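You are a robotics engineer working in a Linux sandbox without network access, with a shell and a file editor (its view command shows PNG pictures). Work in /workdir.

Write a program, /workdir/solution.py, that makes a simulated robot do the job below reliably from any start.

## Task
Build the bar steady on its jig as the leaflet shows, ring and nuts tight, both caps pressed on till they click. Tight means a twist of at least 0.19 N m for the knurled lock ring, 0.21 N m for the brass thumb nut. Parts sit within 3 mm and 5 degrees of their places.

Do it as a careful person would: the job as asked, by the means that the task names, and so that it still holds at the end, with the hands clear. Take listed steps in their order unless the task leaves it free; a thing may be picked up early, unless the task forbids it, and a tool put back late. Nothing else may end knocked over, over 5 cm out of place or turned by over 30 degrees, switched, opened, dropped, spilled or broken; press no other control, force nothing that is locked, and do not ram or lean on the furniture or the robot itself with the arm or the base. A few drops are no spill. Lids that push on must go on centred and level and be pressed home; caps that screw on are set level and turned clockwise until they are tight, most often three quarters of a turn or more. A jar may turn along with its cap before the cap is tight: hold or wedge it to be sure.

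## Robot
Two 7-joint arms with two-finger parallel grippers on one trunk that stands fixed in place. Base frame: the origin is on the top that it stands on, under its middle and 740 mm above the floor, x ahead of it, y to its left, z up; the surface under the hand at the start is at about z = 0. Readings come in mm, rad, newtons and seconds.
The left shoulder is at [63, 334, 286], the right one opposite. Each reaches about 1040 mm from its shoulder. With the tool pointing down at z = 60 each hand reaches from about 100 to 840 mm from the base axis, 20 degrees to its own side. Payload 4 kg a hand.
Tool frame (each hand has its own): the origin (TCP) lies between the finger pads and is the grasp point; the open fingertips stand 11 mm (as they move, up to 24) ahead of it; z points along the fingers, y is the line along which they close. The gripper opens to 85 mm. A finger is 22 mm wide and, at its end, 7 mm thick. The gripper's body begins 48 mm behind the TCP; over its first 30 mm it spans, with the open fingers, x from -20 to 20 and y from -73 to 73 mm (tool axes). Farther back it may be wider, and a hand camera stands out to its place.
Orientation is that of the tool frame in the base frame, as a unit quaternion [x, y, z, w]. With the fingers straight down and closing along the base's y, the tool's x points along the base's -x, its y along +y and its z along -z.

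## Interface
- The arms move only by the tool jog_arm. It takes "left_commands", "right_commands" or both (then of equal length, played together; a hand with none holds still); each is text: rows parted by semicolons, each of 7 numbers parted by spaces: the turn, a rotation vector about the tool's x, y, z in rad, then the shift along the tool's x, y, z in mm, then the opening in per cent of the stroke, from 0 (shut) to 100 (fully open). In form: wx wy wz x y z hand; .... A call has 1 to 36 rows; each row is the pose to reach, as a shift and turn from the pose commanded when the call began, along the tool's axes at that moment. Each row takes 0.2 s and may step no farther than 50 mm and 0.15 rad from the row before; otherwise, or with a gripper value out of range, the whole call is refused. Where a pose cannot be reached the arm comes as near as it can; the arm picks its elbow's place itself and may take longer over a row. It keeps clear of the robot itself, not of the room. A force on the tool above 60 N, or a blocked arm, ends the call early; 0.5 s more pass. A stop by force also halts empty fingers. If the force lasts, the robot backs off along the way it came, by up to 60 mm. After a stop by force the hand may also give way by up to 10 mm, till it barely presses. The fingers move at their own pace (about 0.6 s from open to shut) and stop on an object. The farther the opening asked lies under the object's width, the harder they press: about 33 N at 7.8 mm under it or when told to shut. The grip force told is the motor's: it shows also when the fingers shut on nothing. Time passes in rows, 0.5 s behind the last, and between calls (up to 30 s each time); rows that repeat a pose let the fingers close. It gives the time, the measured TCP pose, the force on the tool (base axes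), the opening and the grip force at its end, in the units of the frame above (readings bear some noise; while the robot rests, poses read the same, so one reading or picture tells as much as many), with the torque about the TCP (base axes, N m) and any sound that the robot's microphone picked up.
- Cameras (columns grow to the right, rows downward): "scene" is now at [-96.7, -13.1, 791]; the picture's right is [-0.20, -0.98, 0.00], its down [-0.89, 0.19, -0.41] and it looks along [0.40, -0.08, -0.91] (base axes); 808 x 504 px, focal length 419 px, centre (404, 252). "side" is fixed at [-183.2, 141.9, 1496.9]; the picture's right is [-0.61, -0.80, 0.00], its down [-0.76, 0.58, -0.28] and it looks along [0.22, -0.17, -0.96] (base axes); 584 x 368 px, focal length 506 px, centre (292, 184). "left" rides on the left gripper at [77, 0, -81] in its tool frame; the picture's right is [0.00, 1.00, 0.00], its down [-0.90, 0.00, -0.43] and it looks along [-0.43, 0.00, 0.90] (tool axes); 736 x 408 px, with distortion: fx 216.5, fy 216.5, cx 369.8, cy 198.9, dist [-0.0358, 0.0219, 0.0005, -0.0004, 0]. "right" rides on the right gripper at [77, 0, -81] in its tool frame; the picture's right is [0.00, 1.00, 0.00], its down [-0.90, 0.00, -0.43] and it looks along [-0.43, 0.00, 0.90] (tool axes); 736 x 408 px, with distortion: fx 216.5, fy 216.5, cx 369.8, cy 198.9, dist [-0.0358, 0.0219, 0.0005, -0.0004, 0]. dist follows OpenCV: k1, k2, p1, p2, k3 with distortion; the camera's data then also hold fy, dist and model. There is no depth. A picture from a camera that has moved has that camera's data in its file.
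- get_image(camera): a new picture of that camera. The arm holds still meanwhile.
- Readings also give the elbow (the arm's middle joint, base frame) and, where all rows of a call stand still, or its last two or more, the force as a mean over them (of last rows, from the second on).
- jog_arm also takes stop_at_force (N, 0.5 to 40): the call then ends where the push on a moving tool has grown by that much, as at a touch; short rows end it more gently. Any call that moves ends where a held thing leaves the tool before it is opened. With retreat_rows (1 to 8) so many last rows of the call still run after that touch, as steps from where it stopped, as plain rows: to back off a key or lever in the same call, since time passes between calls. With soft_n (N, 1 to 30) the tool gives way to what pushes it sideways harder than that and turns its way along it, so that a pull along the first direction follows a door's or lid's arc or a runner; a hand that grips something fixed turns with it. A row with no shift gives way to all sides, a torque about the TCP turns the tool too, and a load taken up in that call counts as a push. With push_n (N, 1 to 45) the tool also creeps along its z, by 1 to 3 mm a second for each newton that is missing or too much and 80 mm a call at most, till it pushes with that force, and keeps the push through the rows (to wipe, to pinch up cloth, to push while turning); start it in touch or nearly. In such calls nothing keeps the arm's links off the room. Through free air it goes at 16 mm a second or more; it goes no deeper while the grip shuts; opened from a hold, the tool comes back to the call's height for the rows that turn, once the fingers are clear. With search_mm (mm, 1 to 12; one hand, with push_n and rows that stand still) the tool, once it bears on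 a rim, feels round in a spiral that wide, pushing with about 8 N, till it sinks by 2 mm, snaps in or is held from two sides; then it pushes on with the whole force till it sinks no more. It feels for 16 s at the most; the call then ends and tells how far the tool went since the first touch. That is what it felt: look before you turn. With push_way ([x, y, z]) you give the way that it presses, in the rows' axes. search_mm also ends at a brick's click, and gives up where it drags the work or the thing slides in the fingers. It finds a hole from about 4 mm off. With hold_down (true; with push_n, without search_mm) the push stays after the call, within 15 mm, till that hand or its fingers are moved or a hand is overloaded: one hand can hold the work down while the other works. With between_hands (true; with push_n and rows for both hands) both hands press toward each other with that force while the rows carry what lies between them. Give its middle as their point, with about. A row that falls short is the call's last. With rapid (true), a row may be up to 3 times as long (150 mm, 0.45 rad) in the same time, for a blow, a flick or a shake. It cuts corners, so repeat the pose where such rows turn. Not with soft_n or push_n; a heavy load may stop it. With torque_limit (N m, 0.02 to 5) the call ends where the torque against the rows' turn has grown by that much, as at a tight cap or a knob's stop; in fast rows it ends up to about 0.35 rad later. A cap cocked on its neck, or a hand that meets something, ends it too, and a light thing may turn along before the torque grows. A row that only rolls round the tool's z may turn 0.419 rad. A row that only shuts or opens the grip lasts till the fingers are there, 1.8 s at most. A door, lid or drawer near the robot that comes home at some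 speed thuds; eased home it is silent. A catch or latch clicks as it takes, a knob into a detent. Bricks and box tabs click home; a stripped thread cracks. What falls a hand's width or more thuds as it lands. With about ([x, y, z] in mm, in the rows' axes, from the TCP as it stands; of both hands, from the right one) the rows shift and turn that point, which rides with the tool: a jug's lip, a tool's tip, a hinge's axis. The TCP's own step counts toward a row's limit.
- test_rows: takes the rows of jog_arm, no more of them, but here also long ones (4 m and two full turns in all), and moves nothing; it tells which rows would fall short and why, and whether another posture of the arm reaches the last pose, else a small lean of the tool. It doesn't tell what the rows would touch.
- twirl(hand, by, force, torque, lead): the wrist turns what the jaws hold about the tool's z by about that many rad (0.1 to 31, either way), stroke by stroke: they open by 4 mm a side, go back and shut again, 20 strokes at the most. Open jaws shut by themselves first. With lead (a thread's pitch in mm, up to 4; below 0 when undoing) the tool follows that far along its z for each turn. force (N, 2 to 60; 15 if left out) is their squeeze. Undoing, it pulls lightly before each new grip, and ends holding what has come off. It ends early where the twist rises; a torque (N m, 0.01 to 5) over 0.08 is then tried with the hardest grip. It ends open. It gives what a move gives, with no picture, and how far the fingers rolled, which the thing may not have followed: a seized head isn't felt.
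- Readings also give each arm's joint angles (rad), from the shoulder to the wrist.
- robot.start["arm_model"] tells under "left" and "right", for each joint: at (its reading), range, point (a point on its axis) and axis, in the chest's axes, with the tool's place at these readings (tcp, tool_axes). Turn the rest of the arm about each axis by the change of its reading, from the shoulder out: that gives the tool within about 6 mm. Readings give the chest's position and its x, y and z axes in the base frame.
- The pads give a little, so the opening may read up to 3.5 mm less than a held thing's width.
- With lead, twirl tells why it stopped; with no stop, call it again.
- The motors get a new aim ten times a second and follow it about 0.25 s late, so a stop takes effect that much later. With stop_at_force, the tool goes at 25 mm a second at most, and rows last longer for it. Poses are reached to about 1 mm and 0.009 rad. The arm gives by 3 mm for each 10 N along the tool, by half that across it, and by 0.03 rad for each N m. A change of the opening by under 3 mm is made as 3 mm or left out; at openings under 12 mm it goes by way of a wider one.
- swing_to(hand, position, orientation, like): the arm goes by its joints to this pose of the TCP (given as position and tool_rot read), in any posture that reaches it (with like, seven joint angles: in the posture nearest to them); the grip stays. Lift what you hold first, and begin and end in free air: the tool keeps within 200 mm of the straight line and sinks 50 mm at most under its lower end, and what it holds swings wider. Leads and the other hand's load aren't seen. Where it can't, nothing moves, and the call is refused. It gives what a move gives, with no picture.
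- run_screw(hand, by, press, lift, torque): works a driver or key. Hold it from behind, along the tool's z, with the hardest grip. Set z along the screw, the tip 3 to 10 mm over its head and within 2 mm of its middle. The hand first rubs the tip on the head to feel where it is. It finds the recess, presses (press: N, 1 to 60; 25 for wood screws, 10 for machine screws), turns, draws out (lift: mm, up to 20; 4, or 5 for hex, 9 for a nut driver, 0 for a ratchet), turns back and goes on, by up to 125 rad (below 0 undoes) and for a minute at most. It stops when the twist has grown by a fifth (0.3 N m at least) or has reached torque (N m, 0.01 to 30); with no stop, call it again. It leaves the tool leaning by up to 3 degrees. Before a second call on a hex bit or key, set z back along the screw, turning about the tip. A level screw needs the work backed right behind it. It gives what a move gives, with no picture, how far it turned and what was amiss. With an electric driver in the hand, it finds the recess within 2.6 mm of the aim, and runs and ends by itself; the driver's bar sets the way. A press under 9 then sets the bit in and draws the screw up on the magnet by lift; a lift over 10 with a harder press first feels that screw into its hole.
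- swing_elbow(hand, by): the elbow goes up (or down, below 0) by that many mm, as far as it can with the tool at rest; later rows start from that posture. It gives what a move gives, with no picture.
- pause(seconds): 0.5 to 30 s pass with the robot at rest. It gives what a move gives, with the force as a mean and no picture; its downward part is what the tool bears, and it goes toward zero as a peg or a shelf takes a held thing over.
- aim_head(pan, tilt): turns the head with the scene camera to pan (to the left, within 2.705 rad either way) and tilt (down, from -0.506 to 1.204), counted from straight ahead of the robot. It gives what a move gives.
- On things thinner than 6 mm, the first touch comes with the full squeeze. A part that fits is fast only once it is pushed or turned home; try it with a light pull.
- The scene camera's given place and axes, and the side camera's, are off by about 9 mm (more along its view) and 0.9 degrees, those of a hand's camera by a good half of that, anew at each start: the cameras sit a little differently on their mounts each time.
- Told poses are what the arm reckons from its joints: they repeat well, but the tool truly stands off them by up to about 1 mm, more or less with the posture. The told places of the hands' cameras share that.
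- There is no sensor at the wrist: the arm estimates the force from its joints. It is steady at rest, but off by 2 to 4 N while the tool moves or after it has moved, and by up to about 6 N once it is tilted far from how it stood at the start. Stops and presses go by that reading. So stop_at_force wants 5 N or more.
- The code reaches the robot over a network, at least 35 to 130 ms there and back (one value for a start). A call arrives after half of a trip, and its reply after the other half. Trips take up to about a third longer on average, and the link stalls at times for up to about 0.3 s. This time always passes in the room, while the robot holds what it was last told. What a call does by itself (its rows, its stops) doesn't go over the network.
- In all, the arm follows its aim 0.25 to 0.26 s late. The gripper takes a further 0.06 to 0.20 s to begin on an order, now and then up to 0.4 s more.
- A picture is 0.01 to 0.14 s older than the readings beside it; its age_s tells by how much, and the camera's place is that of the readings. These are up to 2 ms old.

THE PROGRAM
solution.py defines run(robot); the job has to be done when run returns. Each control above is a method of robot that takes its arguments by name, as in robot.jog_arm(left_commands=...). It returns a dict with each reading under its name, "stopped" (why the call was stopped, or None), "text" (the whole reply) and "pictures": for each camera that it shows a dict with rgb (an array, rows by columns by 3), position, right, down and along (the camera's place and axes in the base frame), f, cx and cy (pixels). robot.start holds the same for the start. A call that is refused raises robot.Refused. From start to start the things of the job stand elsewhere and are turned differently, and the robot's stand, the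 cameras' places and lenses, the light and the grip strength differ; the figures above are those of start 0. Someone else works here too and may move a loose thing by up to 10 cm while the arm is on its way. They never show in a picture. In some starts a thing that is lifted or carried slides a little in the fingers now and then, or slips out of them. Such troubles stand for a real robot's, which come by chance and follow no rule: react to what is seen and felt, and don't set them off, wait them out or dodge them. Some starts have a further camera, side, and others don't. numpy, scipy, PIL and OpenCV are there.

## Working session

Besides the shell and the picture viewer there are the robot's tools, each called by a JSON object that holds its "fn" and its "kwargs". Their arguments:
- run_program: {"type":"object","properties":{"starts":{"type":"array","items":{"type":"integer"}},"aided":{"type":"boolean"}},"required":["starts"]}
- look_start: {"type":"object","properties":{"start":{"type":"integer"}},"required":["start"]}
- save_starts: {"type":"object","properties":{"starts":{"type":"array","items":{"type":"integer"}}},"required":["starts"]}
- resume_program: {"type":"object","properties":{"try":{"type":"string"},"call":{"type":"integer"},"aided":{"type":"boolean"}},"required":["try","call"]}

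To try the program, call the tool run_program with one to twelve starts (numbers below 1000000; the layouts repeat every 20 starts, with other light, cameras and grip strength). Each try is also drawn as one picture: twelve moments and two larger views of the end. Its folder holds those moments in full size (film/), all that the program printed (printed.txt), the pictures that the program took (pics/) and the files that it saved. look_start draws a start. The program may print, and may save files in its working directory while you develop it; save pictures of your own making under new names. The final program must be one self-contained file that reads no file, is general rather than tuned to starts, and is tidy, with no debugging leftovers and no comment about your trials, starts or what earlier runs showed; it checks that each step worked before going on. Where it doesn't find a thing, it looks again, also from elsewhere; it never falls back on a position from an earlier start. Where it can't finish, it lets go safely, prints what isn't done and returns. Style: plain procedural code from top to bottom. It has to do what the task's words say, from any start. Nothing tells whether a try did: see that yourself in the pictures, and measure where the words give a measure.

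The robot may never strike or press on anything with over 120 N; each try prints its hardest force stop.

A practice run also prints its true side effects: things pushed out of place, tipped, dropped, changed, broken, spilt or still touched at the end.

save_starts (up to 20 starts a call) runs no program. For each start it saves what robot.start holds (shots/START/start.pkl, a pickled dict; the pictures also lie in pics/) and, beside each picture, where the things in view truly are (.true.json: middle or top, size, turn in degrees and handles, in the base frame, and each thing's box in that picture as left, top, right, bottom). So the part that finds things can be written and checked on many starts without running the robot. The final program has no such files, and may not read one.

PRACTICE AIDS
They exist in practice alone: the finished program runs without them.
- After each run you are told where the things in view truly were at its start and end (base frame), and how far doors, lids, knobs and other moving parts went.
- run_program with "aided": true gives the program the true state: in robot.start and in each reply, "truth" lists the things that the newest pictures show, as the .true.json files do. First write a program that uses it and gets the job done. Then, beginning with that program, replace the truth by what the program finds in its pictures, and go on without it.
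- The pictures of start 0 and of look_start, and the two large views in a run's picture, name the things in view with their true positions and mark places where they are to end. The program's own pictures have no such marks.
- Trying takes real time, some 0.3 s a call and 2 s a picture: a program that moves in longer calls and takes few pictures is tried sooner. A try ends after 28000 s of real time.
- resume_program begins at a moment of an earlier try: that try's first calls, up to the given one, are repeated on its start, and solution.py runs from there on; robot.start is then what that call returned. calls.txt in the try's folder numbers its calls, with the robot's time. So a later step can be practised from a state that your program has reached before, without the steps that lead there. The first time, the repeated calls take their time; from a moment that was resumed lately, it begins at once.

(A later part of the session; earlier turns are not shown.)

```bash
cd /workdir; ls; wc -l src/*.py; cat src/p7_fit.py
```

```text
__pycache__
dev
pics
runs
shots
solution.py
src
src_old20
src_old24
src_old26
src_old29
src_v1b
start0
tmp
   105 src/p0_head.py
   294 src/p1_cam.py
   268 src/p2_arm.py
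   435 src/p3_parts.py
   279 src/p5_look.py
   309 src/p6_fetch.py
   307 src/p7_fit.py
    74 src/p8_run.py
  2071 total
# ---------------------------------------------------------------- putting parts on

def step_of(kind, place, heading, entry, seat, lead=0.0, share=0.0):
    """A part's final pose on the jig, the height at which its foot meets the work and at which it is let go, its
    thread's lead, and the least share of its outline that shows once it is on (0: it is out of sight)."""
    return SimpleNamespace(kind=kind, pose=np.array([*place, heading], float), entry=entry, seat=seat, lead=lead,
                           share=share, clicks=kind.endswith("cap"), in_bore=kind in ("bearing", "spacer"),
                           snug=kind in ("bearing", "lock ring"))


STEPS = [
    step_of("sleeve", 12 * UP, 0, 34, 12, share=0.4),
    step_of("housing", 12 * UP, 0, 82, 12, share=0.5),
    step_of("bearing", 20 * UP, 0, 82, 57),
    step_of("spacer", 32 * UP, 0, 82, 57),
    step_of("bearing", 44 * UP, 0, 82, 57, share=0.5),
    step_of("lock ring", 57 * UP, 0, 82, 61, lead=1.5, share=0.62),
    *[step_of("link", about_z(turn) @ (STUD + PILLAR) / 2 + 22 * UP, turn + 90, 36, 22, share=0.7)
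      for turn in ARM_HEADINGS],
    *[step_of("nut", about_z(turn) @ STUD + 30 * UP, 0, 36, 36, lead=1.25, share=0.65) for turn in ARM_HEADINGS],
    step_of("red cap", NIPPLE + 30 * UP, 0, 38, 30, share=0.3),
    step_of("yellow cap", 74 * UP, 0, 82, 74, share=0.55),
]


def place_of(step, jig, height=None):
    """A step's final pose, or the one at a height over it. Parts on the housing follow its turn between the pins."""
    pose = np.array([*step.pose[:2], step.pose[2] if height is None else height, step.pose[3]])
    return on_pose(jig, on_pose(np.array([0, 0, 0, job.housing_turn]), pose))


def placings_for(step):
    """The holds in which a step's part can be put on, the easiest first. All have the same tilt and shift: those of
    the hand that holds it, or else 0 unless there is little room for that."""
    seated = thing_at(step.kind, place_of(step, job.jig, step.seat))
    things = things_balls(*(thing for thing in job.loose if thing.stray and thing.kind == step.kind))
    manners = product(TILTS[:1 if step.in_bore else None], LINK_SHIFTS[:3] if step.kind == "link" else [0])
    holds = []
    for tilt, shift in [job.held.grasp[1:]] if job.held else manners:
        found = [hold for hand in HANDS for hold in holds_on(hand, seated, things, None, [tilt], [shift], 12)]
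        holds += [hold for hold in found if not step.lead or with_stroke(hold, found) >= 30]
        if any(hold.cost < 10 for hold in holds):
            break
    if not holds:
        raise Trouble(f"no hand gets to the place of the {step.kind}", 2 if job.held else PATIENCE)
    holds.sort(key=lambda hold: hold.cost)
    return [hold for hold in holds if hold.grasp[1:] == holds[0].grasp[1:]]


def with_stroke(hold, holds):
    """Notes and returns how far a hand can turn clockwise from a hold; a short stroke makes the hold dearer."""
    hold.stroke, last = -15, hold
    while last and hold.stroke < 165:
        hold.stroke += 15
        last = next((then for then in holds
                     if then.hand == hold.hand and abs(wrapped(last.heading - 15 - then.heading)) < 1
                     and np.abs(then.joints - last.joints).max() < 0.6 and abs(then.joints[6]) < 2.75), None)
    hold.cost += (165 - hold.stroke) / 20
    return hold.stroke


def jig_in(view, thing):
    """The jig's pose as a hand's picture shows it round what is built and round one more part."""
    bare = without(view, all_clouds(job.built + [thing]))
    jig, share = fit_pose(bare, jig_outline(), job.jig, (2, 2, 2, 0.5), (3, 2, 1.5))
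    return jig if share > 0.4 else job.jig


def measure(hand):
    """Measures in one picture how far the held part has slid in the fingers and where it then sits in them.

    Returns the jig's pose in that picture.
    """
    view, held = picture(hand), job.held
    slide, share = shift_in_fingers(view, held.kind, held_pose(), -UP, axes_now(hand)[:, 1], -3, 12)
    if share > 0.35 and abs(slide) > 1.2:
        held.origin -= slide * axes_now(hand)[2]
    pose, fitted = fit_pose(view, KINDS[held.kind].outline, held_pose(), (1.5, 1.5, 1.5, 1e-3), (2, 1.5, 1.5))
    aside = (pose - held_pose())[:3] * [1, 1, 0] * (fitted > 0.5)
    held.origin += aside @ axes_now(hand)
    jig = jig_in(view, thing_at(held.kind, held_pose()))
    trace("measure", held.kind, slide=slide, share=share, aside=aside, fitted=fitted, jig=jig - job.jig)
    return jig


def tool_for(hold, seat, height):
    """The tool's place and axes, much as in a hold, that bring the held part's foot to a height over its seat."""
    period = KINDS[job.held.kind].period
    turn = wrapped(seat[3] - hold.heading - job.held.turn, period) if period else 0
    axes = pointing_down(hold.heading + turn, hold.tilt)
    return np.array([*seat[:2], height]) - axes @ job.held.origin, axes


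def push(hold, force, **extras):
    return jog(hold.hand, [[0] * 6] * 3, push_n=force, push_way=(-hold.axes[2]).tolist(), **extras)


def put_on(step, hold):
    """Brings the held part over its place and lowers it to its seat, feeling for the way in where it meets a rim.

    A snug part that meets the sleeve's rim tips in the fingers and would wedge if pushed: it has to be gripped anew.
    """
    hand, kind, period = hold.hand, step.kind, KINDS[step.kind].period

    def is_home():
        trace("touch", kind, miss=held_pose()[:3] - seat[:3], sounds=job.sounds)
        be_sure_of_hold()
        return "snap" in job.sounds if step.clicks else held_pose()[2] < seat[2] + 2.5 and apart(held_pose(), seat) < 5

    seat = place_of(step, job.jig, step.seat)
    go(hand, with_room(hand, tool_for(hold, seat, step.entry + 25)[0], hold.place + BACK * UP, hold.axes), hold.axes)
    job.low = hand, hold.place + BACK * UP
    for turn in (0, 2.5, -2.5) if period == 360 else (0, 0):
        move(hand, *tool_for(hold, seat, step.entry + 17), step=25)
        be_sure_of_hold()
        seat, job.sounds = place_of(step, measure(hand), step.seat) + [0, 0, 0, turn], ""
        move(hand, *tool_for(hold, seat, step.entry + 5))
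        be_sure_of_hold()
        if feel_to(hand, *tool_for(hold, seat, seat[2] - 5)) < 1.5 and step.lead:
            raise Trouble(f"the {kind} does not meet its thread", 2)
        if is_home():
            return
        on_pins = period == 360 and 4.5 < held_pose()[2] - seat[2] < 9
        on_sleeve = step.snug and held_pose()[2] > HOUSING_TOP + 8
        for extras in () if on_sleeve else ({},) if on_pins else ({}, {"search_mm": 4}):
            push(hold, 16 if step.clicks else 11, **extras)
            if is_home():
                return
        move(hand, place_now(hand) + (step.entry + 8 - held_pose()[2]) * UP, axes_now(hand), step=10)
        if on_sleeve:
            break
    job.failed.append(hold)
    raise Trouble(f"the {kind} does not go on", 2)


def reach_for(step, hold, grip):
    """Brings the fingers to a part that is at its place already, as if they had just put it there."""
    hand, part = hold.hand, KINDS[step.kind]
    go(hand, hold.place + BACK * UP, hold.axes)
    set_opening(hand, part.width + hold.play)
    job.low = hand, hold.place + BACK * UP
    feel_to(hand, hold.place, hold.axes)
    if grip:
        set_opening(hand, 0)
        note_hold(hold, thing_at(step.kind, place_of(step, job.jig, step.seat)))
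        be_sure_of_hold()


def turn_about(hold, pivot, angle, sink=0.0, parts=1, rows=1):
    """Turns the tool clockwise about the vertical through a point of its own frame while it sinks, in parts of some
    rows or more. Returns the twists that it reads after the parts."""
    down, rows = -hold.axes[2], max(int(abs(angle) / parts / (0.145 if hold.tilt else 0.41)) + 1, rows)
    shares = np.linspace(0, 1 / parts, rows + 1)[1:, None]
    path = np.hstack([shares * angle * down, shares * sink * down + pivot - about(shares * angle * down) @ pivot])
    return np.array([jog(hold.hand, path)[hold.hand + "_moment"][2] for _ in range(parts)])


def screw_on(step, hold):
    """Runs the held part down its thread stroke by stroke, and then tightens it with slow strokes in which the
    fingers slip on it with their hardest grip. The twist is told from that of the open fingers on their way back."""
    hand, stroke, travel = hold.hand, np.radians(hold.stroke), step.seat - step.pose[2]
    aside = (place_of(step, job.jig)[:3] - hold.place) * [1, 1, 0]
    middle, pivot = np.array([*held_pose()[:2], place_now(hand)[2]]) - aside, aside @ hold.axes
    sink, parts = step.lead * stroke / (2 * np.pi), round(hold.stroke / 20)
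    job.astray = place_of(step, job.jig)[:3]

    def grip_anew(depth, parts):
        let_go(hand, 11)
        free = turn_about(hold, pivot, -stroke, parts=parts)
        move(hand, middle - min(depth, travel) * UP, hold.axes)
        set_opening(hand, 0)
        if not has_hold(hand, KINDS[step.kind].width):
            let_go(hand, PLAY)
            raise Trouble(f"the {step.kind} is gone from its thread", 2)
        return free.mean()

    for depth in np.arange(0, travel + 0.6 * step.lead, sink):
        if depth:
            grip_anew(depth, 1)
        turn_about(hold, pivot, stroke, sink * (depth < travel))
    twists = []
    while len(twists) < 130:
        free = grip_anew(travel, parts)
        twists += list(turn_about(hold, pivot, stroke, parts=parts, rows=9) - free)
        grip = job.now[hand + "_finger_force"]
        trace("twist", step.kind, twist=np.mean(twists[-parts:]), grip=grip)
        is_hard = min(np.mean(twists[-8:]), np.mean(twists[-16:])) > 0.33
        needed = 16 if is_hard else round(np.interp(grip, [22, 30], [72, 32]))
        if len(twists) >= needed and np.mean(twists[-needed:]) > 0.003 * grip:
            job.astray = None
            return
    let_go(hand, 11)
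    raise Trouble(f"the {step.kind} does not get tight", 4)


def tamp(step, hold):
    """Feels whether a part let go in the housing's bore has gone down below its rim. One that sits cocked is tapped
    from more sides, to meet its high one, and is taken again if it still sticks."""
    hand, axes = hold.hand, axes_now(hold.hand)
    rim = np.array([*place_now(hand)[:2], HOUSING_TOP + fingertip(36)])
    for turn in (0, 90, 45, 135):
        move(hand, rim + 50 * UP, axes)
        if turn:
            axes = min((then for then in placings_for(step) if then.hand == hand),
                       key=lambda then: abs(wrapped(then.heading - hold.heading - turn, 180)) + then.cost).axes
            go(hand, rim + 50 * UP, axes)
        set_opening(hand, 36)
        feel_to(hand, rim - 3 * UP, axes)
        trace("tamp", step.kind, miss=place_now(hand)[2] - rim[2])
        if place_now(hand)[2] < rim[2] + 2.5:
            return
    draw_back()
    reach_for(step, hold, True)
    raise Trouble(f"the {step.kind} sticks in the housing's mouth", 2)


def is_at_place(thing, step, above):
    """Whether a part stands at its step's place, at most so much too high."""
    wanted, period = place_of(step, job.jig), KINDS[step.kind].period
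    return (not thing.lean and apart(thing.pose, wanted) < 4 and thing.pose[2] < wanted[2] + above
            and (not period or abs(wrapped(thing.pose[3] - wanted[3], period)) < 4))


def shows_at_place(step, view, height=None):
    """Whether a picture shows a step's part at its place, or at a height over it, and the part's turn on the jig."""
    part = KINDS[step.kind]
    jig = jig_in(view, thing_at(step.kind, place_of(step, job.jig, height)))
    wanted = place_of(step, jig, height)
    pose, share = fit_pose(view, part.outline, wanted, (2, 2, 2, 2 if part.period else 1e-3), (2, 2, 1.5))
    trace("check", step.kind, miss=pose - wanted, share=share)
    return share > step.share and apart(pose, wanted) < 2.5 and pose[2] < wanted[2] + 2, pose[3] - jig[3]


def is_still_there(step, view):
    """Whether a part that was put on before shows at its place in a picture, or else in one from another side."""
    if shows_at_place(step, view)[0]:
        return True
    for hand, place, axes in outlooks_on(job.jig[:3] + HOUSING_TOP * UP, 3):
        go_to_look(hand, place, axes)
        if shows_at_place(step, picture(hand))[0]:
            return True
    return False


def check(step, hand):
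    """Looks at a part that has been put on, in doubt from several sides, and notes it as built.

    A part in the bore is known to be in place only while the sleeve and the housing are.
    """
    view = picture(hand)
    is_there, turn = shows_at_place(step, view) if step.share else (True, 0)
    for count, before in enumerate(STEPS[:2] if step.in_bore else []):
        if not is_still_there(before, view):
            del job.built[count:]
            raise Trouble(f"the {before.kind} has come off its place", PATIENCE)
    if not is_there:
        place = place_of(step, job.jig)[:3]
        thing = examine(step.kind, place + KINDS[step.kind].high / 2 * UP)
        if not thing or not is_at_place(thing, step, 3.5):
            job.astray = place
            raise Trouble(f"the {step.kind} does not sit right", 2)
    elif step.kind == "housing":
        job.housing_turn = np.clip(turn, -1.5, 1.5)
    job.built.append(thing_at(step.kind, place_of(step, job.jig)))


def has_got_on(step, hold):
    """After a mishap: looks for the part, and tells whether it has come to rest at its place."""
    place, job.astray = job.astray, None
    job.dropped.add(step.kind)
    if step.lead and apart(place, hold.place) < 40:
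        go(hold.hand, hold.place + 70 * UP, hold.axes)
        view = picture(hold.hand)
        if any(shows_at_place(step, view, height)[0] for height in np.linspace(step.pose[2], step.seat, 3)):
            return True
    thing = look_round(step.kind, place)
    if thing is None:
        return step.in_bore and apart(place, job.jig) < 15
    on_sleeve = step.in_bore and step.snug and apart(waist_of(thing), job.jig) < 8
    if step.clicks or not (on_sleeve or is_at_place(thing, step, step.seat - step.pose[2] + 3.5)):
        return False
    forget(thing)
    return True


def do_step(step):
    placings, seat = placings_for(step), place_of(step, job.jig, step.seat)
    hold = placings[0]
    if job.astray is not None and has_got_on(step, hold):
        reach_for(step, hold, bool(step.lead))
    else:
        fetch(step.kind, seat, placings)
        period = KINDS[step.kind].period
        hold = next((hold for hold in placings_for(step) if hold.grasp == job.held.grasp
                     and (not period or abs(wrapped(hold.heading + job.held.turn - seat[3], period)) < 10)), None)
        if hold is None:
            raise Trouble(f"the {step.kind} is not held as its place needs")
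        put_on(step, hold)
    if step.lead:
        screw_on(step, hold)
    let_go(hold.hand, 11)
    if step.in_bore:
        tamp(step, hold)
    draw_back(place_now(hold.hand) + 70 * UP)
    check(step, hold.hand)
```

```bash
cd /workdir; cat src/p8_run.py; cat dev/build.sh; cat dev/m_full.py; cat dev/m_last0.py
```

```text
# ---------------------------------------------------------------- the job

def begin(robot):
    """Sets up what is known at the start."""
    start = robot.start
    chest, chest_axes = np.array(start["chest position"], float), np.array(start["chest axes"], float)
    vars(job).update(
        robot=robot, now=start, sounds="", chance=np.random.default_rng(0), jig=None, housing_turn=0.0,
        arms={}, parking={}, parked=dict.fromkeys(HANDS, False), opening=dict.fromkeys(HANDS, STROKE),
        fix=dict.fromkeys(HANDS + ("scene",), np.zeros(7)),
        bare=np.zeros(BENCH.shape[:2], bool), unseen=np.ones(BENCH.shape[:2], bool),
        loose=[], built=[], rest=np.zeros((0, 4)), failed=[], dropped=set(), examined=[],
        held=None, low=None, astray=None)
    for hand in HANDS:
        model = {name: np.array(value, float) for name, value in start["arm_model"][hand].items()}
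        job.arms[hand] = SimpleNamespace(
            at=model["at"], range=model["range"], points=model["point"] @ chest_axes + chest,
            axes=model["axis"] @ chest_axes, tcp=model["tcp"] @ chest_axes + chest,
            tool_axes=(model["tool_axes"] @ chest_axes).T)
    job.idle = {hand: arm_now(hand) for hand in HANDS}


def clear_up():
    """After a mishap: draws the hand back from the work, and sets down what it still holds."""
    if job.held and not has_hold(job.held.hand, job.held.width):
        job.astray = held_pose()[:3]
        let_go(job.held.hand, job.held.width)
    if job.low:
        draw_back()
    if job.held:
        set_down([job.held.grasp, (job.held.hand, 0, 0)])


def with_retries(action, *arguments):
    """Does something anew after each mishap, till it works or the patience with it is used up."""
    patience = PATIENCE
    while True:
        try:
            clear_up()
            return action(*arguments)
        except Exception as trouble:
            patience -= trouble.weight if isinstance(trouble, Trouble) else 4
            if patience <= 0:
                raise
            print(f"{trouble}; trying again")


def stand_clear():
    """Sets down what is still held, if need be right under the hand, and takes both arms out of the way."""
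    with suppress(Trouble, job.robot.Refused):
        clear_up()
    if job.held:
        hand = job.held.hand
        job.low = hand, place_now(hand)
        feel_to(hand, place_now(hand) * [1, 1, 0], axes_now(hand))
        let_go(hand, PLAY)
        draw_back()
    for hand in HANDS:
        with suppress(Trouble, job.robot.Refused):
            park(hand)


def run(robot):
    begin(robot)
    try:
        find_workplace()
        with_retries(calibrate)
        for step in STEPS:
            with_retries(do_step, step)
        print("The bar steady is built.")
    except Exception as trouble:
        print(f"Stopped: {trouble}. Not done:", ", ".join(step.kind for step in STEPS[len(job.built):]))
    if job.jig is not None:
        stand_clear()
#!/bin/bash
# build.sh [main]  -> solution.py  (no argument: the final file, without the trace lines)
cd /workdir
if [ -z "$1" ]; then cat src/p*.py | grep -v '^ *trace(' > solution.py; else cat src/p*.py dev/rec.py dev/$1.py > solution.py; fi
python3 -m py_compile solution.py && wc -l solution.py
def trace(what,kind='',**kw):
    line='## %s %s '%(what,kind)+' '.join('%s=%s'%(k,np.round(v,2) if not isinstance(v,str) else v) for k,v in kw.items())
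    job.robot.log.write(line+'\n'); job.robot.log.flush()
def tagged(name):
    f=globals()[name]
    def g(*a,**k):
        old=job.robot.tag; job.robot.tag=name+' '+' '.join(x if isinstance(x,str) else getattr(x,'kind','') for x in a)
        job.robot.log.write('>> '+job.robot.tag+' '+' '.join('%s h%.0f t%.0f c%.1f s%s'%(x.hand,x.heading,x.tilt,x.cost,getattr(x,'stroke','')) for x in a if hasattr(x,'cost'))+'\n')
        try: return f(*a,**k)
        except Trouble as e:
            job.robot.log.write('!! %s: %s\n'%(name,e)); raise
        finally: job.robot.tag=old
    globals()[name]=g
for n in ('calibrate','look_for','come_close','pick_up','set_down','put_on','measure','check','screw_on','do_step','examine','look_round','has_got_on','reach_for','is_upside_down','look_from_above','drag_out'): tagged(n)
real_run=run
def run(robot):
    rb=Rec(robot)
    try: real_run(rb)
    finally:
        if hasattr(job,'now'): print('built',len(job.built),'t',job.now['time'],'calls',rb.n)
import os,re
SEED=int(re.search(r'start(\d+)',os.getcwd()).group(1)); RNG=np.random.default_rng(SEED+SALT)
ALL=list(STEPS)
if SEED%3: STEPS[:]=ALL[:6]; TODO=list(STEPS[2:] if SEED%3==1 else STEPS)
else: STEPS[:]=ALL[:2]+ALL[6:8]+ALL[9:11]+ALL[12:]; TODO=STEPS[2:]
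def screw_on(step,hold):
    if step.kind=='nut': turn_about(hold,np.zeros(3),np.radians(hold.stroke),0.5)
_check=check
def check(step,hand):
    if step.lead: job.built.append(thing_at(step.kind,place_of(step,job.jig,step.seat)))
    else: _check(step,hand)
_put=put_on
def put_on(step,hold):
    if any(s is step for s in TODO):
        TODO[:]=[s for s in TODO if s is not step]
        hand=hold.hand; seat=place_of(step,job.jig,step.seat)
        go(hand, with_room(hand, tool_for(hold, seat, step.entry + 25)[0], hold.place + BACK * UP, hold.axes), hold.axes)
        job.low = hand, hold.place + BACK * UP
        r=RNG.uniform(0.5,3.5); h=RNG.uniform(5,22); seat=seat+[*about_z(RNG.uniform(0,360))[:,0]*r,0]
        move(hand,*tool_for(hold,seat,step.entry+h),step=25); be_sure_of_hold()
        set_opening(hand,width_now(hand)+8)
        trace('DROP',step.kind,r=r,h=h); print('drop',step.kind,round(r,1),int(h))
        job.astray=held_pose()[:3]; let_go(hand,12)
        raise Trouble('dropped')
    return _put(step,hold)
_wr=with_retries
def with_retries(action,step=None):
    if step is None: return _wr(action)
    t0=job.now['time']
    try: _wr(action,step); print('  ok',step.kind,int(job.now['time']-t0))
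    except Trouble as e:
        print('  FAILED',step.kind,e)
        if step.kind in('sleeve','housing') or 'come off' in str(e): raise
        job.astray=None; job.built.append(thing_at(step.kind,place_of(step,job.jig)))
```

```bash
cd /workdir; cat src/p5_look.py
```

```text
# ---------------------------------------------------------------- looking

BENCH = np.stack(np.meshgrid(np.arange(*BENCH_X, 4), np.arange(*BENCH_Y, 4), 0, indexing="ij"), -1)[:, :, 0]


def roomy(hand, places, axes, margin):
    """Which of some tool poses the hand can take with room to spare."""
    joints, ok = inverse(hand, places, axes)
    return ok & (clearance(hand, joints, hand_balls(STROKE), things_balls()) > margin)


def parking_place(hand):
    """A pose on an arm's own side, as far from the jig and the other arm as the room allows."""
    bearings, radii = np.meshgrid(np.arange(-165, 166, 15), [250, 360])
    places, axes = round_base(hand, bearings.ravel(), radii.reshape(-1, 1), 400), pointing_down(bearings.ravel())
    sectors = ndimage.label(roomy(hand, places, axes, 30).reshape(radii.shape))[0].ravel()
    if not sectors.any():
        raise Trouble(f"there is no room to put the {hand} arm away")
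    bearing = np.degrees(joints_now(hand)[0]) * job.arms[hand].axes[0, 2]
    near = sectors[np.where(sectors > 0, np.abs(bearings.ravel() - bearing), np.inf).argmin()]
    away = sum(np.linalg.norm(places - place, axis=1) for place in (job.jig[:3], job.arms[other(hand)].points[0]))
    best = np.where(sectors == near, away, 0).argmax()
    return places[best], axes[best]


def park(hand):
    if not job.parked[hand]:
        job.parking[hand] = job.parking.get(hand) or parking_place(hand)
        swing(hand, *job.parking[hand])
        job.parked[hand], job.idle[hand] = True, arm_now(hand)


def go(hand, place, axes):
    """Brings a hand to a pose, with the other arm out of its way."""
    park(other(hand))
    job.parked[hand] = False
    swing(hand, place, axes)


def go_to_look(hand, place, axes):
    go(hand, place, axes)
    if job.opening[hand] < STROKE:
        set_opening(hand, STROKE)


def own_hand(hand):
    """Clouds of points that outline the fingers and the palm of a hand."""
    half, tip = width_now(hand) / 2, fingertip(width_now(hand))
    finger = np.vstack([grid([-12, 12], [half - 1, half + 9], [tip + 1, tip - 38]),
                        grid([-14, 14], [half + 18], [tip - 38])])
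    knuckle = np.vstack([grid([-15, 15], [half - 1, half + 18], [tip - 34]),
                         grid([-20, 20], [0, 0.46 * half + 52], [-52])])
    clouds = [finger, knuckle, finger * [1, -1, 1], knuckle * [1, -1, 1], grid([-22, 22], [-45, 45], [-42, -52])]
    return [cloud @ axes_now(hand).T + place_now(hand) for cloud in clouds]


def picture(camera):
    view = view_of(job.robot.get_image(camera=camera)["pictures"][camera], job.fix[camera])
    add_plain_layers(view)
    return without(view, own_hand(camera)) if camera in HANDS else view


def bench_spots():
    return from_frame(job.jig, BENCH.reshape(-1, 3))


def leaflet_cloud():
    layers = [grid(np.linspace(z * np.tan(LEAFLET_LEAN), LEAFLET_DEEP, 6), np.linspace(-1, 1, 9) * LEAFLET_HALF, [z])
              for z in np.linspace(0, LEAFLET_HIGH, 6)]
    return from_frame(on_pose(job.jig, job.leaflet), np.vstack(layers))


def in_colour(view, things):
    """A view with its colour layers, where the robot and the leaflet leave it clear, where some things show, where the
    bench lies open, and which spots of the bench it shows."""
    view = SimpleNamespace(**{**vars(view), "layers": dict(view.layers)})
    bodies = np.vstack([MAST[:-5]] + [arm_now(hand)[:23] for hand in HANDS]) - [0, 0, 0, 6]
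    view.clear = outside_of(view, [leaflet_cloud(), *as_clouds(bodies)])
    plate = ~outside_of(view, [from_frame(job.jig, grid(PLATE_X, PLATE_Y, [0, PLATE_TOP]))]) & view.free
    view.taken = ~outside_of(view, all_clouds(things))
    view.open = view.clear & ~plate & ~view.taken
    view.range = min(2.7 * view.f, max(1.6 * view.place[2], 260))
    pixel = pixels_of(view, bench_spots() + 8 * UP)
    view.shown = view.open[pixel] & (np.linalg.norm(bench_spots() - view.place, axis=1) < view.range)
    green = view.shown & (view.layers["green"][pixel] > 0.5)
    add_colour_layers(view, np.median(view.rgb[pixel][green] if green.sum() > 50 else view.rgb.reshape(-1, 3), 0))
    return view


def look(camera):
    """Takes a picture, and brings what is known of the bench and its loose parts up to date with it."""
    view = in_colour(picture(camera), job.built)
    shown, pixel = view.shown.reshape(BENCH.shape[:2]), pixels_of(view, bench_spots() + 8 * UP)
    near = view.open[pixel] & (np.linalg.norm(bench_spots() - view.place, axis=1) < 1.3 * view.range)
    near, taken = near.reshape(shown.shape), (near & (view.layers["not bench"][pixel] > 0.45)).reshape(shown.shape)
    spots = bench_spots()[(ndimage.maximum_filter(near, 7) & ndimage.maximum_filter(taken, 11)).ravel()]
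    view.found = find_parts(view, spots[level_at(spots) == 0])

    def is_outdated(thing):
        in_view = (view.open[pixels_of(view, as_clouds(balls_of(thing)).reshape(-1, 3))].all()
                   and np.linalg.norm(thing.pose[:3] - view.place) < 0.9 * view.range)
        return in_view or any(overlap(thing, new) or (new.kind == thing.kind and apart(new.pose, thing.pose) < 35)
                              for new in view.found)

    job.loose = view.found + [thing for thing in job.loose if not is_outdated(thing)]
    job.bare[shown], job.unseen[ndimage.minimum_filter(shown, 9)] = ~taken[shown], False
    return view


def outlooks(hand, target, count, tilts, distances, margin):
    """Tool poses, as unlike each other as can be, from which a hand's camera sees a place."""
    headings, tilts, distances = grid(np.arange(0, 360, 30), tilts, distances).T
    axes = pointing_down(headings, tilts)
    places = target - 25 * axes[:, :, 0] - distances[:, None] * axes[:, :, 2]
    rolls = inverse(hand, places, axes)[0][:, 6]
    ok = np.flatnonzero(roomy(hand, places, axes, margin) & (np.abs(rolls) < 2.6))
    traits = np.column_stack([axes[:, :2, 1], tilts / 50, distances / 130])
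    chosen = list(ok[:1])
    while len(chosen) < min(count, len(ok)):
        chosen.append(ok[np.linalg.norm(traits[ok, None] - traits[chosen], axis=2).min(1).argmax()])
    return [(hand, places[k], axes[k]) for k in sorted(chosen, key=lambda k: rolls[k])]


def outlooks_on(target, count):
    """Close outlooks on a place from several sides, for the hand that gets the widest round of them."""
    def merit(poses):
        sides = np.array([axes[:, 1] for _, _, axes in poses])
        return sides.var(0).sum() + 0.15 * (not job.parked[poses[0][0]]) if poses else -1

    for tilts, distances in (([-25, -5], [75]), ([-25, -5, 20, 40], [75, 140])):
        poses = max((outlooks(hand, target, count, tilts, distances, 20) for hand in HANDS), key=merit)
        if len(poses) == count:
            break
    return poses


def unexplained(view, kind):
    """A view without the known things that might be taken for a part."""
    colour = KINDS[kind].colour
    alike = [thing for thing in job.built if KINDS[thing.kind].colour == colour and thing.kind != "bearing"]
    alike += [thing for thing in job.loose if colour in (KINDS[thing.kind].colour, "black", "steel")]
    marks = [balls_at(job.jig, JIG_MARKS.get(colour, np.zeros((0, 4))))]
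    marks += [balls_at(thing.pose, NIPPLE_BALLS) for thing in job.loose + job.built
              if thing.kind == "housing" and colour == "bronze"]
    view = in_colour(view, job.built + job.loose)
    return without(view, [*all_clouds(alike), *as_clouds(np.vstack(marks)), leaflet_cloud()])


def suspects_in(view, kind, near):
    """The places, the nearest first, where a picture shows about as much of a part's colour as the part has."""
    spots, size = bench_spots(), KINDS[kind].size
    spots[:, 2] = level_at(spots) + max(8, KINDS[kind].high / 2)
    coloured = evidence_in(unexplained(view, kind), kind)[pixels_of(view, spots)][:, 0] > 0.5
    coloured &= np.linalg.norm(spots - view.place, axis=1) < 1.3 * view.range
    blobs = ndimage.label(ndimage.maximum_filter(coloured.reshape(BENCH.shape[:2]), 3))[0].ravel() * coloured
    areas = 16 * np.bincount(blobs) / size ** 2
    places = [spots[blobs == k].mean(0) for k in np.flatnonzero((areas > 0.25) & (areas < 8)) if k]
    if kind == "lock ring":
        spots = spots[spots[:, 2] > PLATE_TOP]
        alike = like_the_ring([view], spots)
        places += [spots[alike.argmax()]] * bool(alike.max() > 0.72)
    return sorted(places, key=lambda place: apart(place, near))


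def examine(kind, place, toward=None):
    """Looks at a place from several sides. Returns the part that lies there, however it lies, or None."""
    views = []
    for hand, tool_place, axes in outlooks_on(np.array([*place[:2], max(place[2], 0.8 * KINDS[kind].high)]), 3):
        with suppress(Trouble):
            go_to_look(hand, tool_place, axes)
            views.append(unexplained(picture(hand), kind))
    thing, merit = fit_anyhow(views, kind, place, toward) if views else (None, 0)
    trace("examine", kind, near=place, pose=thing.pose if thing else 0, lean=thing.lean if thing else 0, merit=merit)
    return thing if merit > (0.38 if kind == "lock ring" else 0.45) else None


def next_part(camera, kind, known, near):
    """Looks for one more part of a kind than those at the places `known`; one that was dropped may lie anyhow."""
    view = look(camera)
    for thing in sorted(view.found, key=lambda thing: apart(thing.pose, near)):
        if thing.kind == kind and all(apart(thing.pose, place) > 20 for place in known):
            return thing
    for place in suspects_in(view, kind, near)[:3] if kind in job.dropped else []:
        if all(apart(place, old) > 25 for old in job.examined):
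            job.examined.append(place)
            thing = examine(kind, place)
            if thing:
                job.loose.append(thing)
                return thing


def look_from_above(kind, known, near):
    """Looks the bench over with the scene camera, both arms being out of the way."""
    found = []
    for pan in (-1.0, 1.0, 0.0):
        for hand in HANDS:
            park(hand)
        noted(job.robot.aim_head(pan=pan, tilt=1.15))
        found.append(next_part("scene", kind, known, near))
        if found[-1] and kind in job.dropped:
            break
    return next(filter(None, found), None)


def look_round(kind, place):
    """Looks for a part that was lost at a place: first from close by, then from above."""
    known, job.examined = [thing.pose for thing in job.loose if thing.kind == kind], []
    for hand, tool_place, axes in outlooks_on(place * [1, 1, 0] + 70 * UP, 2):
        with suppress(Trouble):
            go_to_look(hand, tool_place, axes)
            thing = next_part(hand, kind, known, place)
            if thing:
                return thing
    return look_from_above(kind, known, place)


def look_for(kind):
    """Looks from above, and then with the hands wherever the bench has not been seen, till a part of a kind shows."""
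    job.unseen, job.examined = np.ones(BENCH.shape[:2], bool), []
    look_from_above(kind, [], job.jig)
    bearings, radii, turns = grid(np.arange(-160, 161, 20), [210, 330, 450, 570], [0, 180]).T
    axes, poses, spots = pointing_down(bearings + turns), [], bench_spots()
    for hand in HANDS:
        places = round_base(hand, bearings, radii[:, None], 230)
        poses += [(hand, places[k], axes[k]) for k in np.flatnonzero(roomy(hand, places, axes, 30))]
    in_sight = np.all([np.abs((spots - place) @ turn[:, :2] - [30, 0]) < [130, 230] for _, place, turn in poses], 2)
    likely = ramp(apart(spots, job.jig), 700, 300) * (room_gap(with_radius(spots + 40 * UP, 0)) > 10)
    for _ in range(18):
        if any(thing.kind == kind for thing in job.loose):
            return
        best = (in_sight @ (likely * (job.unseen.ravel() + 0.03))).argmax()
        likely[in_sight[best]] *= 0.4
        with suppress(Trouble):
            go_to_look(*poses[best])
            next_part(poses[best][0], kind, [], poses[best][1])
    job.dropped.add(kind)
    raise Trouble(f"no {kind} is to be seen", 5)


def find_workplace():
    """Finds the jig and the leaflet with the scene camera."""
    for pan in (None, 0.0, 0.5, -0.5, 1.0, -1.0):
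        if pan is not None:
            noted(job.robot.aim_head(pan=pan, tilt=1.1))
        view = picture("scene")
        jig, score = find_jig(view)
        if score > 0.6:
            job.leaflet, job.jig = find_leaflet(view, jig)[0], jig * [1, 1, 0, 1]
            return
    raise Trouble("the jig is not to be seen")


def calibrate():
    """Measures on the jig how each camera sits on its mount, and where the jig stands."""
    fits = []
    for hand in HANDS:
        park(other(hand))
        views = []
        for _, place, axes in outlooks(hand, job.jig[:3], 5, [-20, 0, 20], [130, 210], 35):
            with suppress(Trouble):
                go(hand, place, axes)
                views.append(picture(hand))
        if views:
            job.fix[hand], pose, share = fit_camera(views, job.jig, 20)
            trace("camera", hand, fix=job.fix[hand], jig=pose, share=share)
            if share < 0.55:
                raise Trouble(f"the {hand} camera's pictures of the jig do not agree", 5)
            fits.append((len(views) * share, pose))
    if not fits:
        raise Trouble("neither hand's camera gets to see the jig")
    job.jig = max(fits, key=lambda fit: fit[0])[1]
    for hand in HANDS:
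        park(hand)
    fix, _, share = fit_camera([picture("scene")], job.jig, 0.1)
    trace("camera", "scene", fix=fix, share=share)
    if share > 0.5:
        job.fix["scene"] = fix
```

```bash
cd /workdir; cat src/p6_fetch.py
```

```text
# ---------------------------------------------------------------- fetching
# `job.held` is the part in the fingers, in the tool's frame. `job.low` is a hand that is down among the things,
# with the place that it came from. `job.astray` is the place where a part was last had before a mishap.

def note_hold(hold, thing):
    hand, balls = hold.hand, balls_of(thing)
    tilt, lean, turn = righting(hold, thing)
    balls[:, :3] = (balls[:, :3] - place_now(hand)) @ axes_now(hand)
    job.held = SimpleNamespace(kind=thing.kind, width=thing.width, on_edge=thing.on_edge, hand=hand, grasp=hold.grasp,
                               origin=(thing.pose[:3] - place_now(hand)) @ axes_now(hand), balls=balls,
                               axes=axes_now(hand).T @ axes_of(thing), tilt=tilt, lean=lean, turn=turn)
    job.held.origin[1] = 0
    forget(thing)


def held_pose():
    """The pose of the held part while it is upright."""
    hand = job.held.hand
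    return np.array([*place_now(hand) + axes_now(hand) @ job.held.origin, heading_of(axes_now(hand)) + job.held.turn])


def has_hold(hand, width):
    return -3.5 < width_now(hand) - width < 2


def be_sure_of_hold():
    if not has_hold(job.held.hand, job.held.width):
        raise Trouble(f"the {job.held.kind} slipped out of the fingers")


def let_go(hand, play):
    set_opening(hand, width_now(hand) + play)
    job.held = None


def draw_back(place=None):
    """Takes the hand that is low back to where it came from, or to a place on the way there."""
    hand, came_from = job.low
    for _ in range(3):
        if not move(hand, came_from if place is None else place, axes_now(hand))["stopped"] or job.held:
            break
    if job.held:
        be_sure_of_hold()
    job.low = None


def feel_to(hand, place, axes):
    """Moves the tool to a place, or until it bears on something; returns how far it stays from the place."""
    left = np.linalg.norm(place - place_now(hand))
    while True:
        stopped = move(hand, place, axes, step=5, stop_at_force=7)["stopped"]
        before, left = left, np.linalg.norm(place - place_now(hand))
        if not stopped or left < 1.5 or before - left < 1.5 or "left the tool" in stopped:
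            return left


def shift_in_fingers(view, kind, pose, way, across, least, most):
    """How far along a way from a pose a held part sits, and how well the edges bear that out."""
    outline, turn = KINDS[kind].outline, about_z(pose[3])
    start = sharpest(view, outline, turn, pose[:3] + np.arange(least, most, 0.5)[:, None] * way)
    (along, _), share = fit_outline(outline, lambda trial: [(view, turn, start + trial @ [way, across])],
                                    (0, 0), (2, 1), (2, 1.5))
    return (start - pose[:3]) @ way + along, share


def seen_again(hand, thing):
    """A part as a hand's camera shows it now: found near its place, or else fitted to the edges there."""
    view = look(hand)
    forget(thing)
    alike = [new for new in view.found if new.kind == thing.kind and apart(new.pose, thing.pose) < 40]
    if alike:
        return min(alike, key=lambda new: apart(new.pose, thing.pose))
    pose, share = fit_part(view, thing.kind, thing.pose)
    new = thing_at(thing.kind, pose, doubt=0.7)
    if share < 0.85 * KINDS[thing.kind].share or any(overlap(new, found) for found in view.found):
        if thing.kind in job.dropped:
            job.loose += filter(None, [examine(thing.kind, waist_of(thing))])
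        raise Trouble(f"the {thing.kind} is not where it was seen")
    job.loose.append(new)
    return new


def come_close(hold, thing):
    """Brings a hand before a part and looks at it from there. Returns the hold and the part as now seen."""
    for _ in range(3):
        go(hold.hand, hold.place - BACK * hold.axes[:, 2], hold.axes)
        if thing.stray:
            return hold, thing
        new, period = seen_again(hold.hand, thing), KINDS[thing.kind].period
        turn = wrapped(new.pose[3] - thing.pose[3], period) if period else 0
        holds = holds_on(hold.hand, new, things_balls(new), [hold.heading + turn], [hold.tilt], [hold.shift], hold.play)
        if not holds:
            raise Trouble(f"there is no room to take the {thing.kind} from this side")
        if np.linalg.norm(holds[0].place - hold.place) < 15 and abs(turn) < 10:
            return holds[0], new
        hold, thing = holds[0], new
    raise Trouble(f"the {thing.kind} does not stay where it is seen")


def is_upside_down(hold, thing):
    """Feels whether a part's narrow end is on top."""
    part = KINDS[thing.kind]
    if feel_to(hold.hand, hold.place + (part.high - part.boss + 0.5 - part.hold) * UP, hold.axes) > 1.5:
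        return False
    set_opening(hold.hand, 0)
    width = width_now(hold.hand)
    set_opening(hold.hand, part.width + hold.play)
    trace("top", thing.kind, width=width)
    return 0.4 * part.width < width < part.width - 4


def close_on(hold, thing, exact):
    """Feels down to a part and shuts the fingers on it. Returns the part as it sits there, or None if they miss it."""
    hand, kind = hold.hand, thing.kind
    leeway = 8 if thing.stray else 3
    if any(feel_to(hand, hold.place - short * hold.axes[:, 2], hold.axes) > leeway for short in (6, 0)):
        return None
    set_opening(hand, 0)
    if thing.stray or not has_hold(hand, thing.width):
        return thing if abs(width_now(hand) - thing.width) < 3.5 else None
    if (hold.tilt or hold.shift) and not exact:
        return thing
    ahead, across, _ = about_z(hold.heading).T
    pose = thing.pose + [*across * (across @ (place_now(hand) - thing.pose[:3])), 0]
    shift, _ = shift_in_fingers(picture(hand), kind, pose, ahead, across, -8, 8)
    trace("grip", kind, shift=shift)
    return thing_at(kind, pose + [*shift * ahead, 0]) if abs(shift) < 3.5 else None


def pick_up(hold, thing, exact):
    hand, kind, part = hold.hand, thing.kind, KINDS[thing.kind]
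    job.failed.append(hold)
    hold, thing = come_close(hold, thing)
    set_opening(hand, thing.width + hold.play)
    if not can_move(hand, hold.place, hold.axes):
        raise Trouble(f"the {hand} hand does not reach the {kind}")
    back = -hold.axes[:, 2]
    move(hand, hold.place + 75 * back, hold.axes)
    job.low = hand, hold.place + BACK * back
    may_be_flipped = kind in job.dropped and part.boss and not thing.lean
    if may_be_flipped and not (hold.tilt or hold.shift) and is_upside_down(hold, thing):
        thing.pose[2], thing.lean, thing.stray = thing.pose[2] + part.high, 180.0, True
        raise Trouble(f"the {kind} lies upside down")
    gripped = close_on(hold, thing, exact)
    if gripped is None:
        set_opening(hand, thing.width + hold.play)
        draw_back()
        if thing.stray:
            forget(thing)
            job.astray = waist_of(thing)
        else:
            look(hand)
        raise Trouble(f"the fingers did not close on the middle of the {kind}")
    job.failed.pop()
    forget(thing)
    note_hold(hold, gripped)
    if kind == "link" and thing.pose[2] == LINK_REST_TOP:
        job.rest = np.vstack([job.rest, balls_of(thing) - [0, 0, 8, 0]])
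    draw_back(with_room(hand, hold.place + min(LIFT / back[2], BACK) * back, job.low[1], hold.axes))


def ways_to_take(thing, shift=0):
    """The holds on a part; where it is hemmed in, also off its middle and with the fingers opened less."""
    things, off_middle = things_balls(thing), LINK_SHIFTS if thing.kind == "link" else (0, -6, 6)
    for shifts, play in ((np.unique([0, shift]), PLAY), (off_middle, PLAY / 2)):
        holds = [hold for hand in HANDS for hold in holds_on(hand, thing, things, None, TILTS, shifts, play)]
        if holds:
            break
    return holds


def way_out(thing):
    """A short free way along the bench to where a part can be taken, and a hold in which the shut fingers cover its
    middle or its leading edge."""
    things, top = things_balls(thing), points_of(thing, KINDS[thing.kind].body)[..., 2].max()
    fixed = np.vstack([things, MAST, *(job.idle[hand][:7] for hand in HANDS)])
    leads, tilts, headings = grid([0, 0.5 * thing.width], [0, 30, -30], np.arange(0, 360, 30)).T
    axes = pointing_down(headings, tilts)
    for far, heading in grid([25, 50, 80], np.arange(0, 360, 30)):
        ahead = about_z(heading)[:, 0]
        balls = balls_of(thing) + np.linspace(0, far, 8)[:, None, None] * [*ahead, 0]
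        gaps = np.minimum(gap_between(balls, fixed), room_gap(balls).min(1))
        if gaps.min() < min(gaps[0], 0) - 1.5:
            continue
        places = waist_of(thing) * [1, 1, 0] + leads[:, None] * ahead + top * UP - fingertip(0) * axes[:, :, 2]
        path = grid([0, far / 2, far], [0, 40, BACK]) @ [ahead, UP]
        for hand in HANDS:
            joints, ok = inverse(hand, (places[:, None] + path).reshape(-1, 3), np.repeat(axes, len(path), 0))
            ok &= clearance(hand, joints, hand_balls(0), things) > 0
            ok = ok.reshape(len(places), -1).all(1) & (np.ptp(joints.reshape(len(places), -1, 7), axis=1).max(1) < 1.2)
            if ok.any() and ways_to_take(thing_at(thing.kind, thing.pose + [*far * ahead, 0], thing.lean)):
                return far * ahead, SimpleNamespace(hand=hand, place=places[ok.argmax()], axes=axes[ok.argmax()])
    raise Trouble(f"neither hand can take the {thing.kind} where it lies", 3)


def drag_out(thing):
    """Draws a part out of a nook, with the shut fingers pressed on its top."""
    forget(thing)
    way, hold = way_out(thing)
    hand, height = hold.hand, KINDS[thing.kind].high
    go(hand, hold.place + BACK * UP, hold.axes)
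    set_opening(hand, 0)
    job.low, job.astray = (hand, hold.place + way + BACK * UP), waist_of(thing) + way
    feel_to(hand, hold.place - 0.7 * height * UP, hold.axes)
    jog(hand, rows_to(hand, place_now(hand) + way, hold.axes, 4, 0), push_n=5, push_way=(-UP @ hold.axes).tolist())
    draw_back()
    set_opening(hand, STROKE)
    raise Trouble(f"the {thing.kind} had to be drawn out of a nook", 2)


def free_spot(grasps):
    """Where on the bare bench the held part can be set down: the part as it will lie, and the hold there.

    One of some grasps (hand, tilt, shift) has to be possible on it there, or a hold that brings it nearer to upright.
    Spots behind the shoulders come last, since the way there leads round the mast.
    """
    held, part, things = job.held, KINDS[job.held.kind], things_balls()
    room = 4 * ndimage.distance_transform_edt(np.pad(ndimage.median_filter(job.bare, 3), 1))[1:-1, 1:-1]
    spots, rooms = from_frame(job.jig, BENCH[::6, ::6].reshape(-1, 3)), room[::6, ::6].ravel()
    reach = np.max([np.abs(apart(spots, job.arms[hand].points[0]) - 460) for hand in (held.hand, grasps[0][0])], 0)
    merit = (np.minimum(rooms - part.size, 70) - 0.4 * np.maximum(reach - 120, 0)
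             - 0.03 * apart(spots, job.jig) - 0.05 * apart(spots, place_now(held.hand)))

    def has_room(thing):
        balls = balls_of(thing)
        cells = np.clip((into_frame(job.jig, balls[:, :3]) - BENCH[0, 0])[:, :2] / 4, 0, np.array(room.shape) - 1)
        return (room[tuple(cells.astype(int).T)] > balls[:, 3] + 12).all() and gap_between(balls, things) > 15

    def is_handy(thing):
        if thing.lean:
            return any(righting(hold, thing)[1] < thing.lean for hold in ways_to_take(thing))
        return any(holds_on(hand, thing, things, None, [tilt], [shift]) for hand, tilt, shift in grasps)

    merit -= 30 * (apart(spots, place_now(held.hand)) < 60) + 80 * (spots[:, 0] < job.arms[held.hand].points[0, 0])
    spots = spots[[k for k in np.argsort(-merit) if rooms[k] > part.width / 2 + 20]]
    for _ in range(80):
        if not len(spots):
            break
        standing = thing_at(held.kind, [*spots[0], 0])
        for hold in holds_on(held.hand, standing, things, np.arange(0, 360, 30), [held.tilt]):
            thing = thing_at(held.kind, [*spots[0], hold.heading + held.turn], held.lean)
            thing.pose[:3] += spots[0] - [*waist_of(thing)[:2], foot_of(thing)]
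            if has_room(thing) and is_handy(thing):
                return thing, hold
        spots = spots[apart(spots, spots[0]) > 30]
    raise Trouble(f"there is no free spot for the {held.kind}")


def set_down(grasps):
    """Sets the held part on a free spot of the bench, as upright as the wrist can turn it."""
    held, hand, part = job.held, job.held.hand, KINDS[job.held.kind]
    thing, hold = free_spot(grasps)
    body, waist = ((points @ held.axes.T + held.origin) @ hold.axes.T
                   for points in (part.body, (part.boss + part.high) / 2 * UP))
    place, back = (waist_of(thing) - waist) * [1, 1, 0] - body[..., 2].min() * UP, -hold.axes[:, 2]
    go(hand, with_room(hand, place + min(LIFT / back[2], BACK) * back, place + BACK * back, hold.axes), hold.axes)
    job.low = hand, place + BACK * back
    move(hand, place + 25 * UP, hold.axes)
    be_sure_of_hold()
    feel_to(hand, place - 5 * UP, hold.axes)
    let_go(hand, PLAY * (1 + held.on_edge))
    if held.on_edge:
        for nudge in (12 * UP, (PLAY + 12) * hold.axes[:, 1]):
            move(hand, place_now(hand) + nudge, hold.axes, step=8)
    draw_back()
    if thing.lean:
        job.astray = waist_of(thing)
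        thing = examine(thing.kind, waist_of(thing), axes_of(thing)[:, 2])
        if not thing:
            raise Trouble(f"the {held.kind} did not stay where it was laid")
    job.loose, job.astray = job.loose + [thing], None


def fetch(kind, seat, placings):
    """Ends with a part of a kind held in a way that suits one of the holds `placings` at its seat.

    A part that can't be taken so where it lies is first carried to a free spot, and stood up by quarter turns.
    """
    period, grasps, best = KINDS[kind].period, list(dict.fromkeys(hold.grasp for hold in placings)), placings[0]

    def cost(hold, thing):
        if thing.stray:
            tilt, lean, _ = righting(hold, thing)
            return hold.cost + lean / 4 + abs(tilt) / 15, False
        suits = [placing.cost for placing in placings if placing.grasp == hold.grasp
                 and (period < 360 or abs(wrapped(placing.heading - seat[3] - hold.heading + thing.pose[3])) < 5)]
        detour = best.cost + 6 + abs(best.tilt) / 7 + abs(best.shift) / 15
        return hold.cost + 2 * thing.doubt + min(suits + [detour]), bool(suits)

    for _ in range(10):
        if not any(thing.kind == kind for thing in job.loose):
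            look_for(kind)
        choice = [thing for thing in job.loose if thing.kind == kind]
        choice = [thing for thing in choice if thing.stray] or choice
        options = [(*cost(hold, thing), hold, thing) for thing in choice for hold in ways_to_take(thing, best.shift)]
        _, suits, hold, thing = min(options, key=lambda option: option[0], default=(0, False, None, choice[0]))
        if not thing.examined and (hold is None or kind in job.dropped and not KINDS[kind].either_way):
            forget(thing)
            job.loose += filter(None, [examine(kind, waist_of(thing))])
        elif hold is None:
            drag_out(thing)
        else:
            pick_up(hold, thing, suits)
            if suits:
                return
            set_down(grasps)
    raise Trouble(f"no hand gets a hold on the {kind} that suits its place", 3)
```

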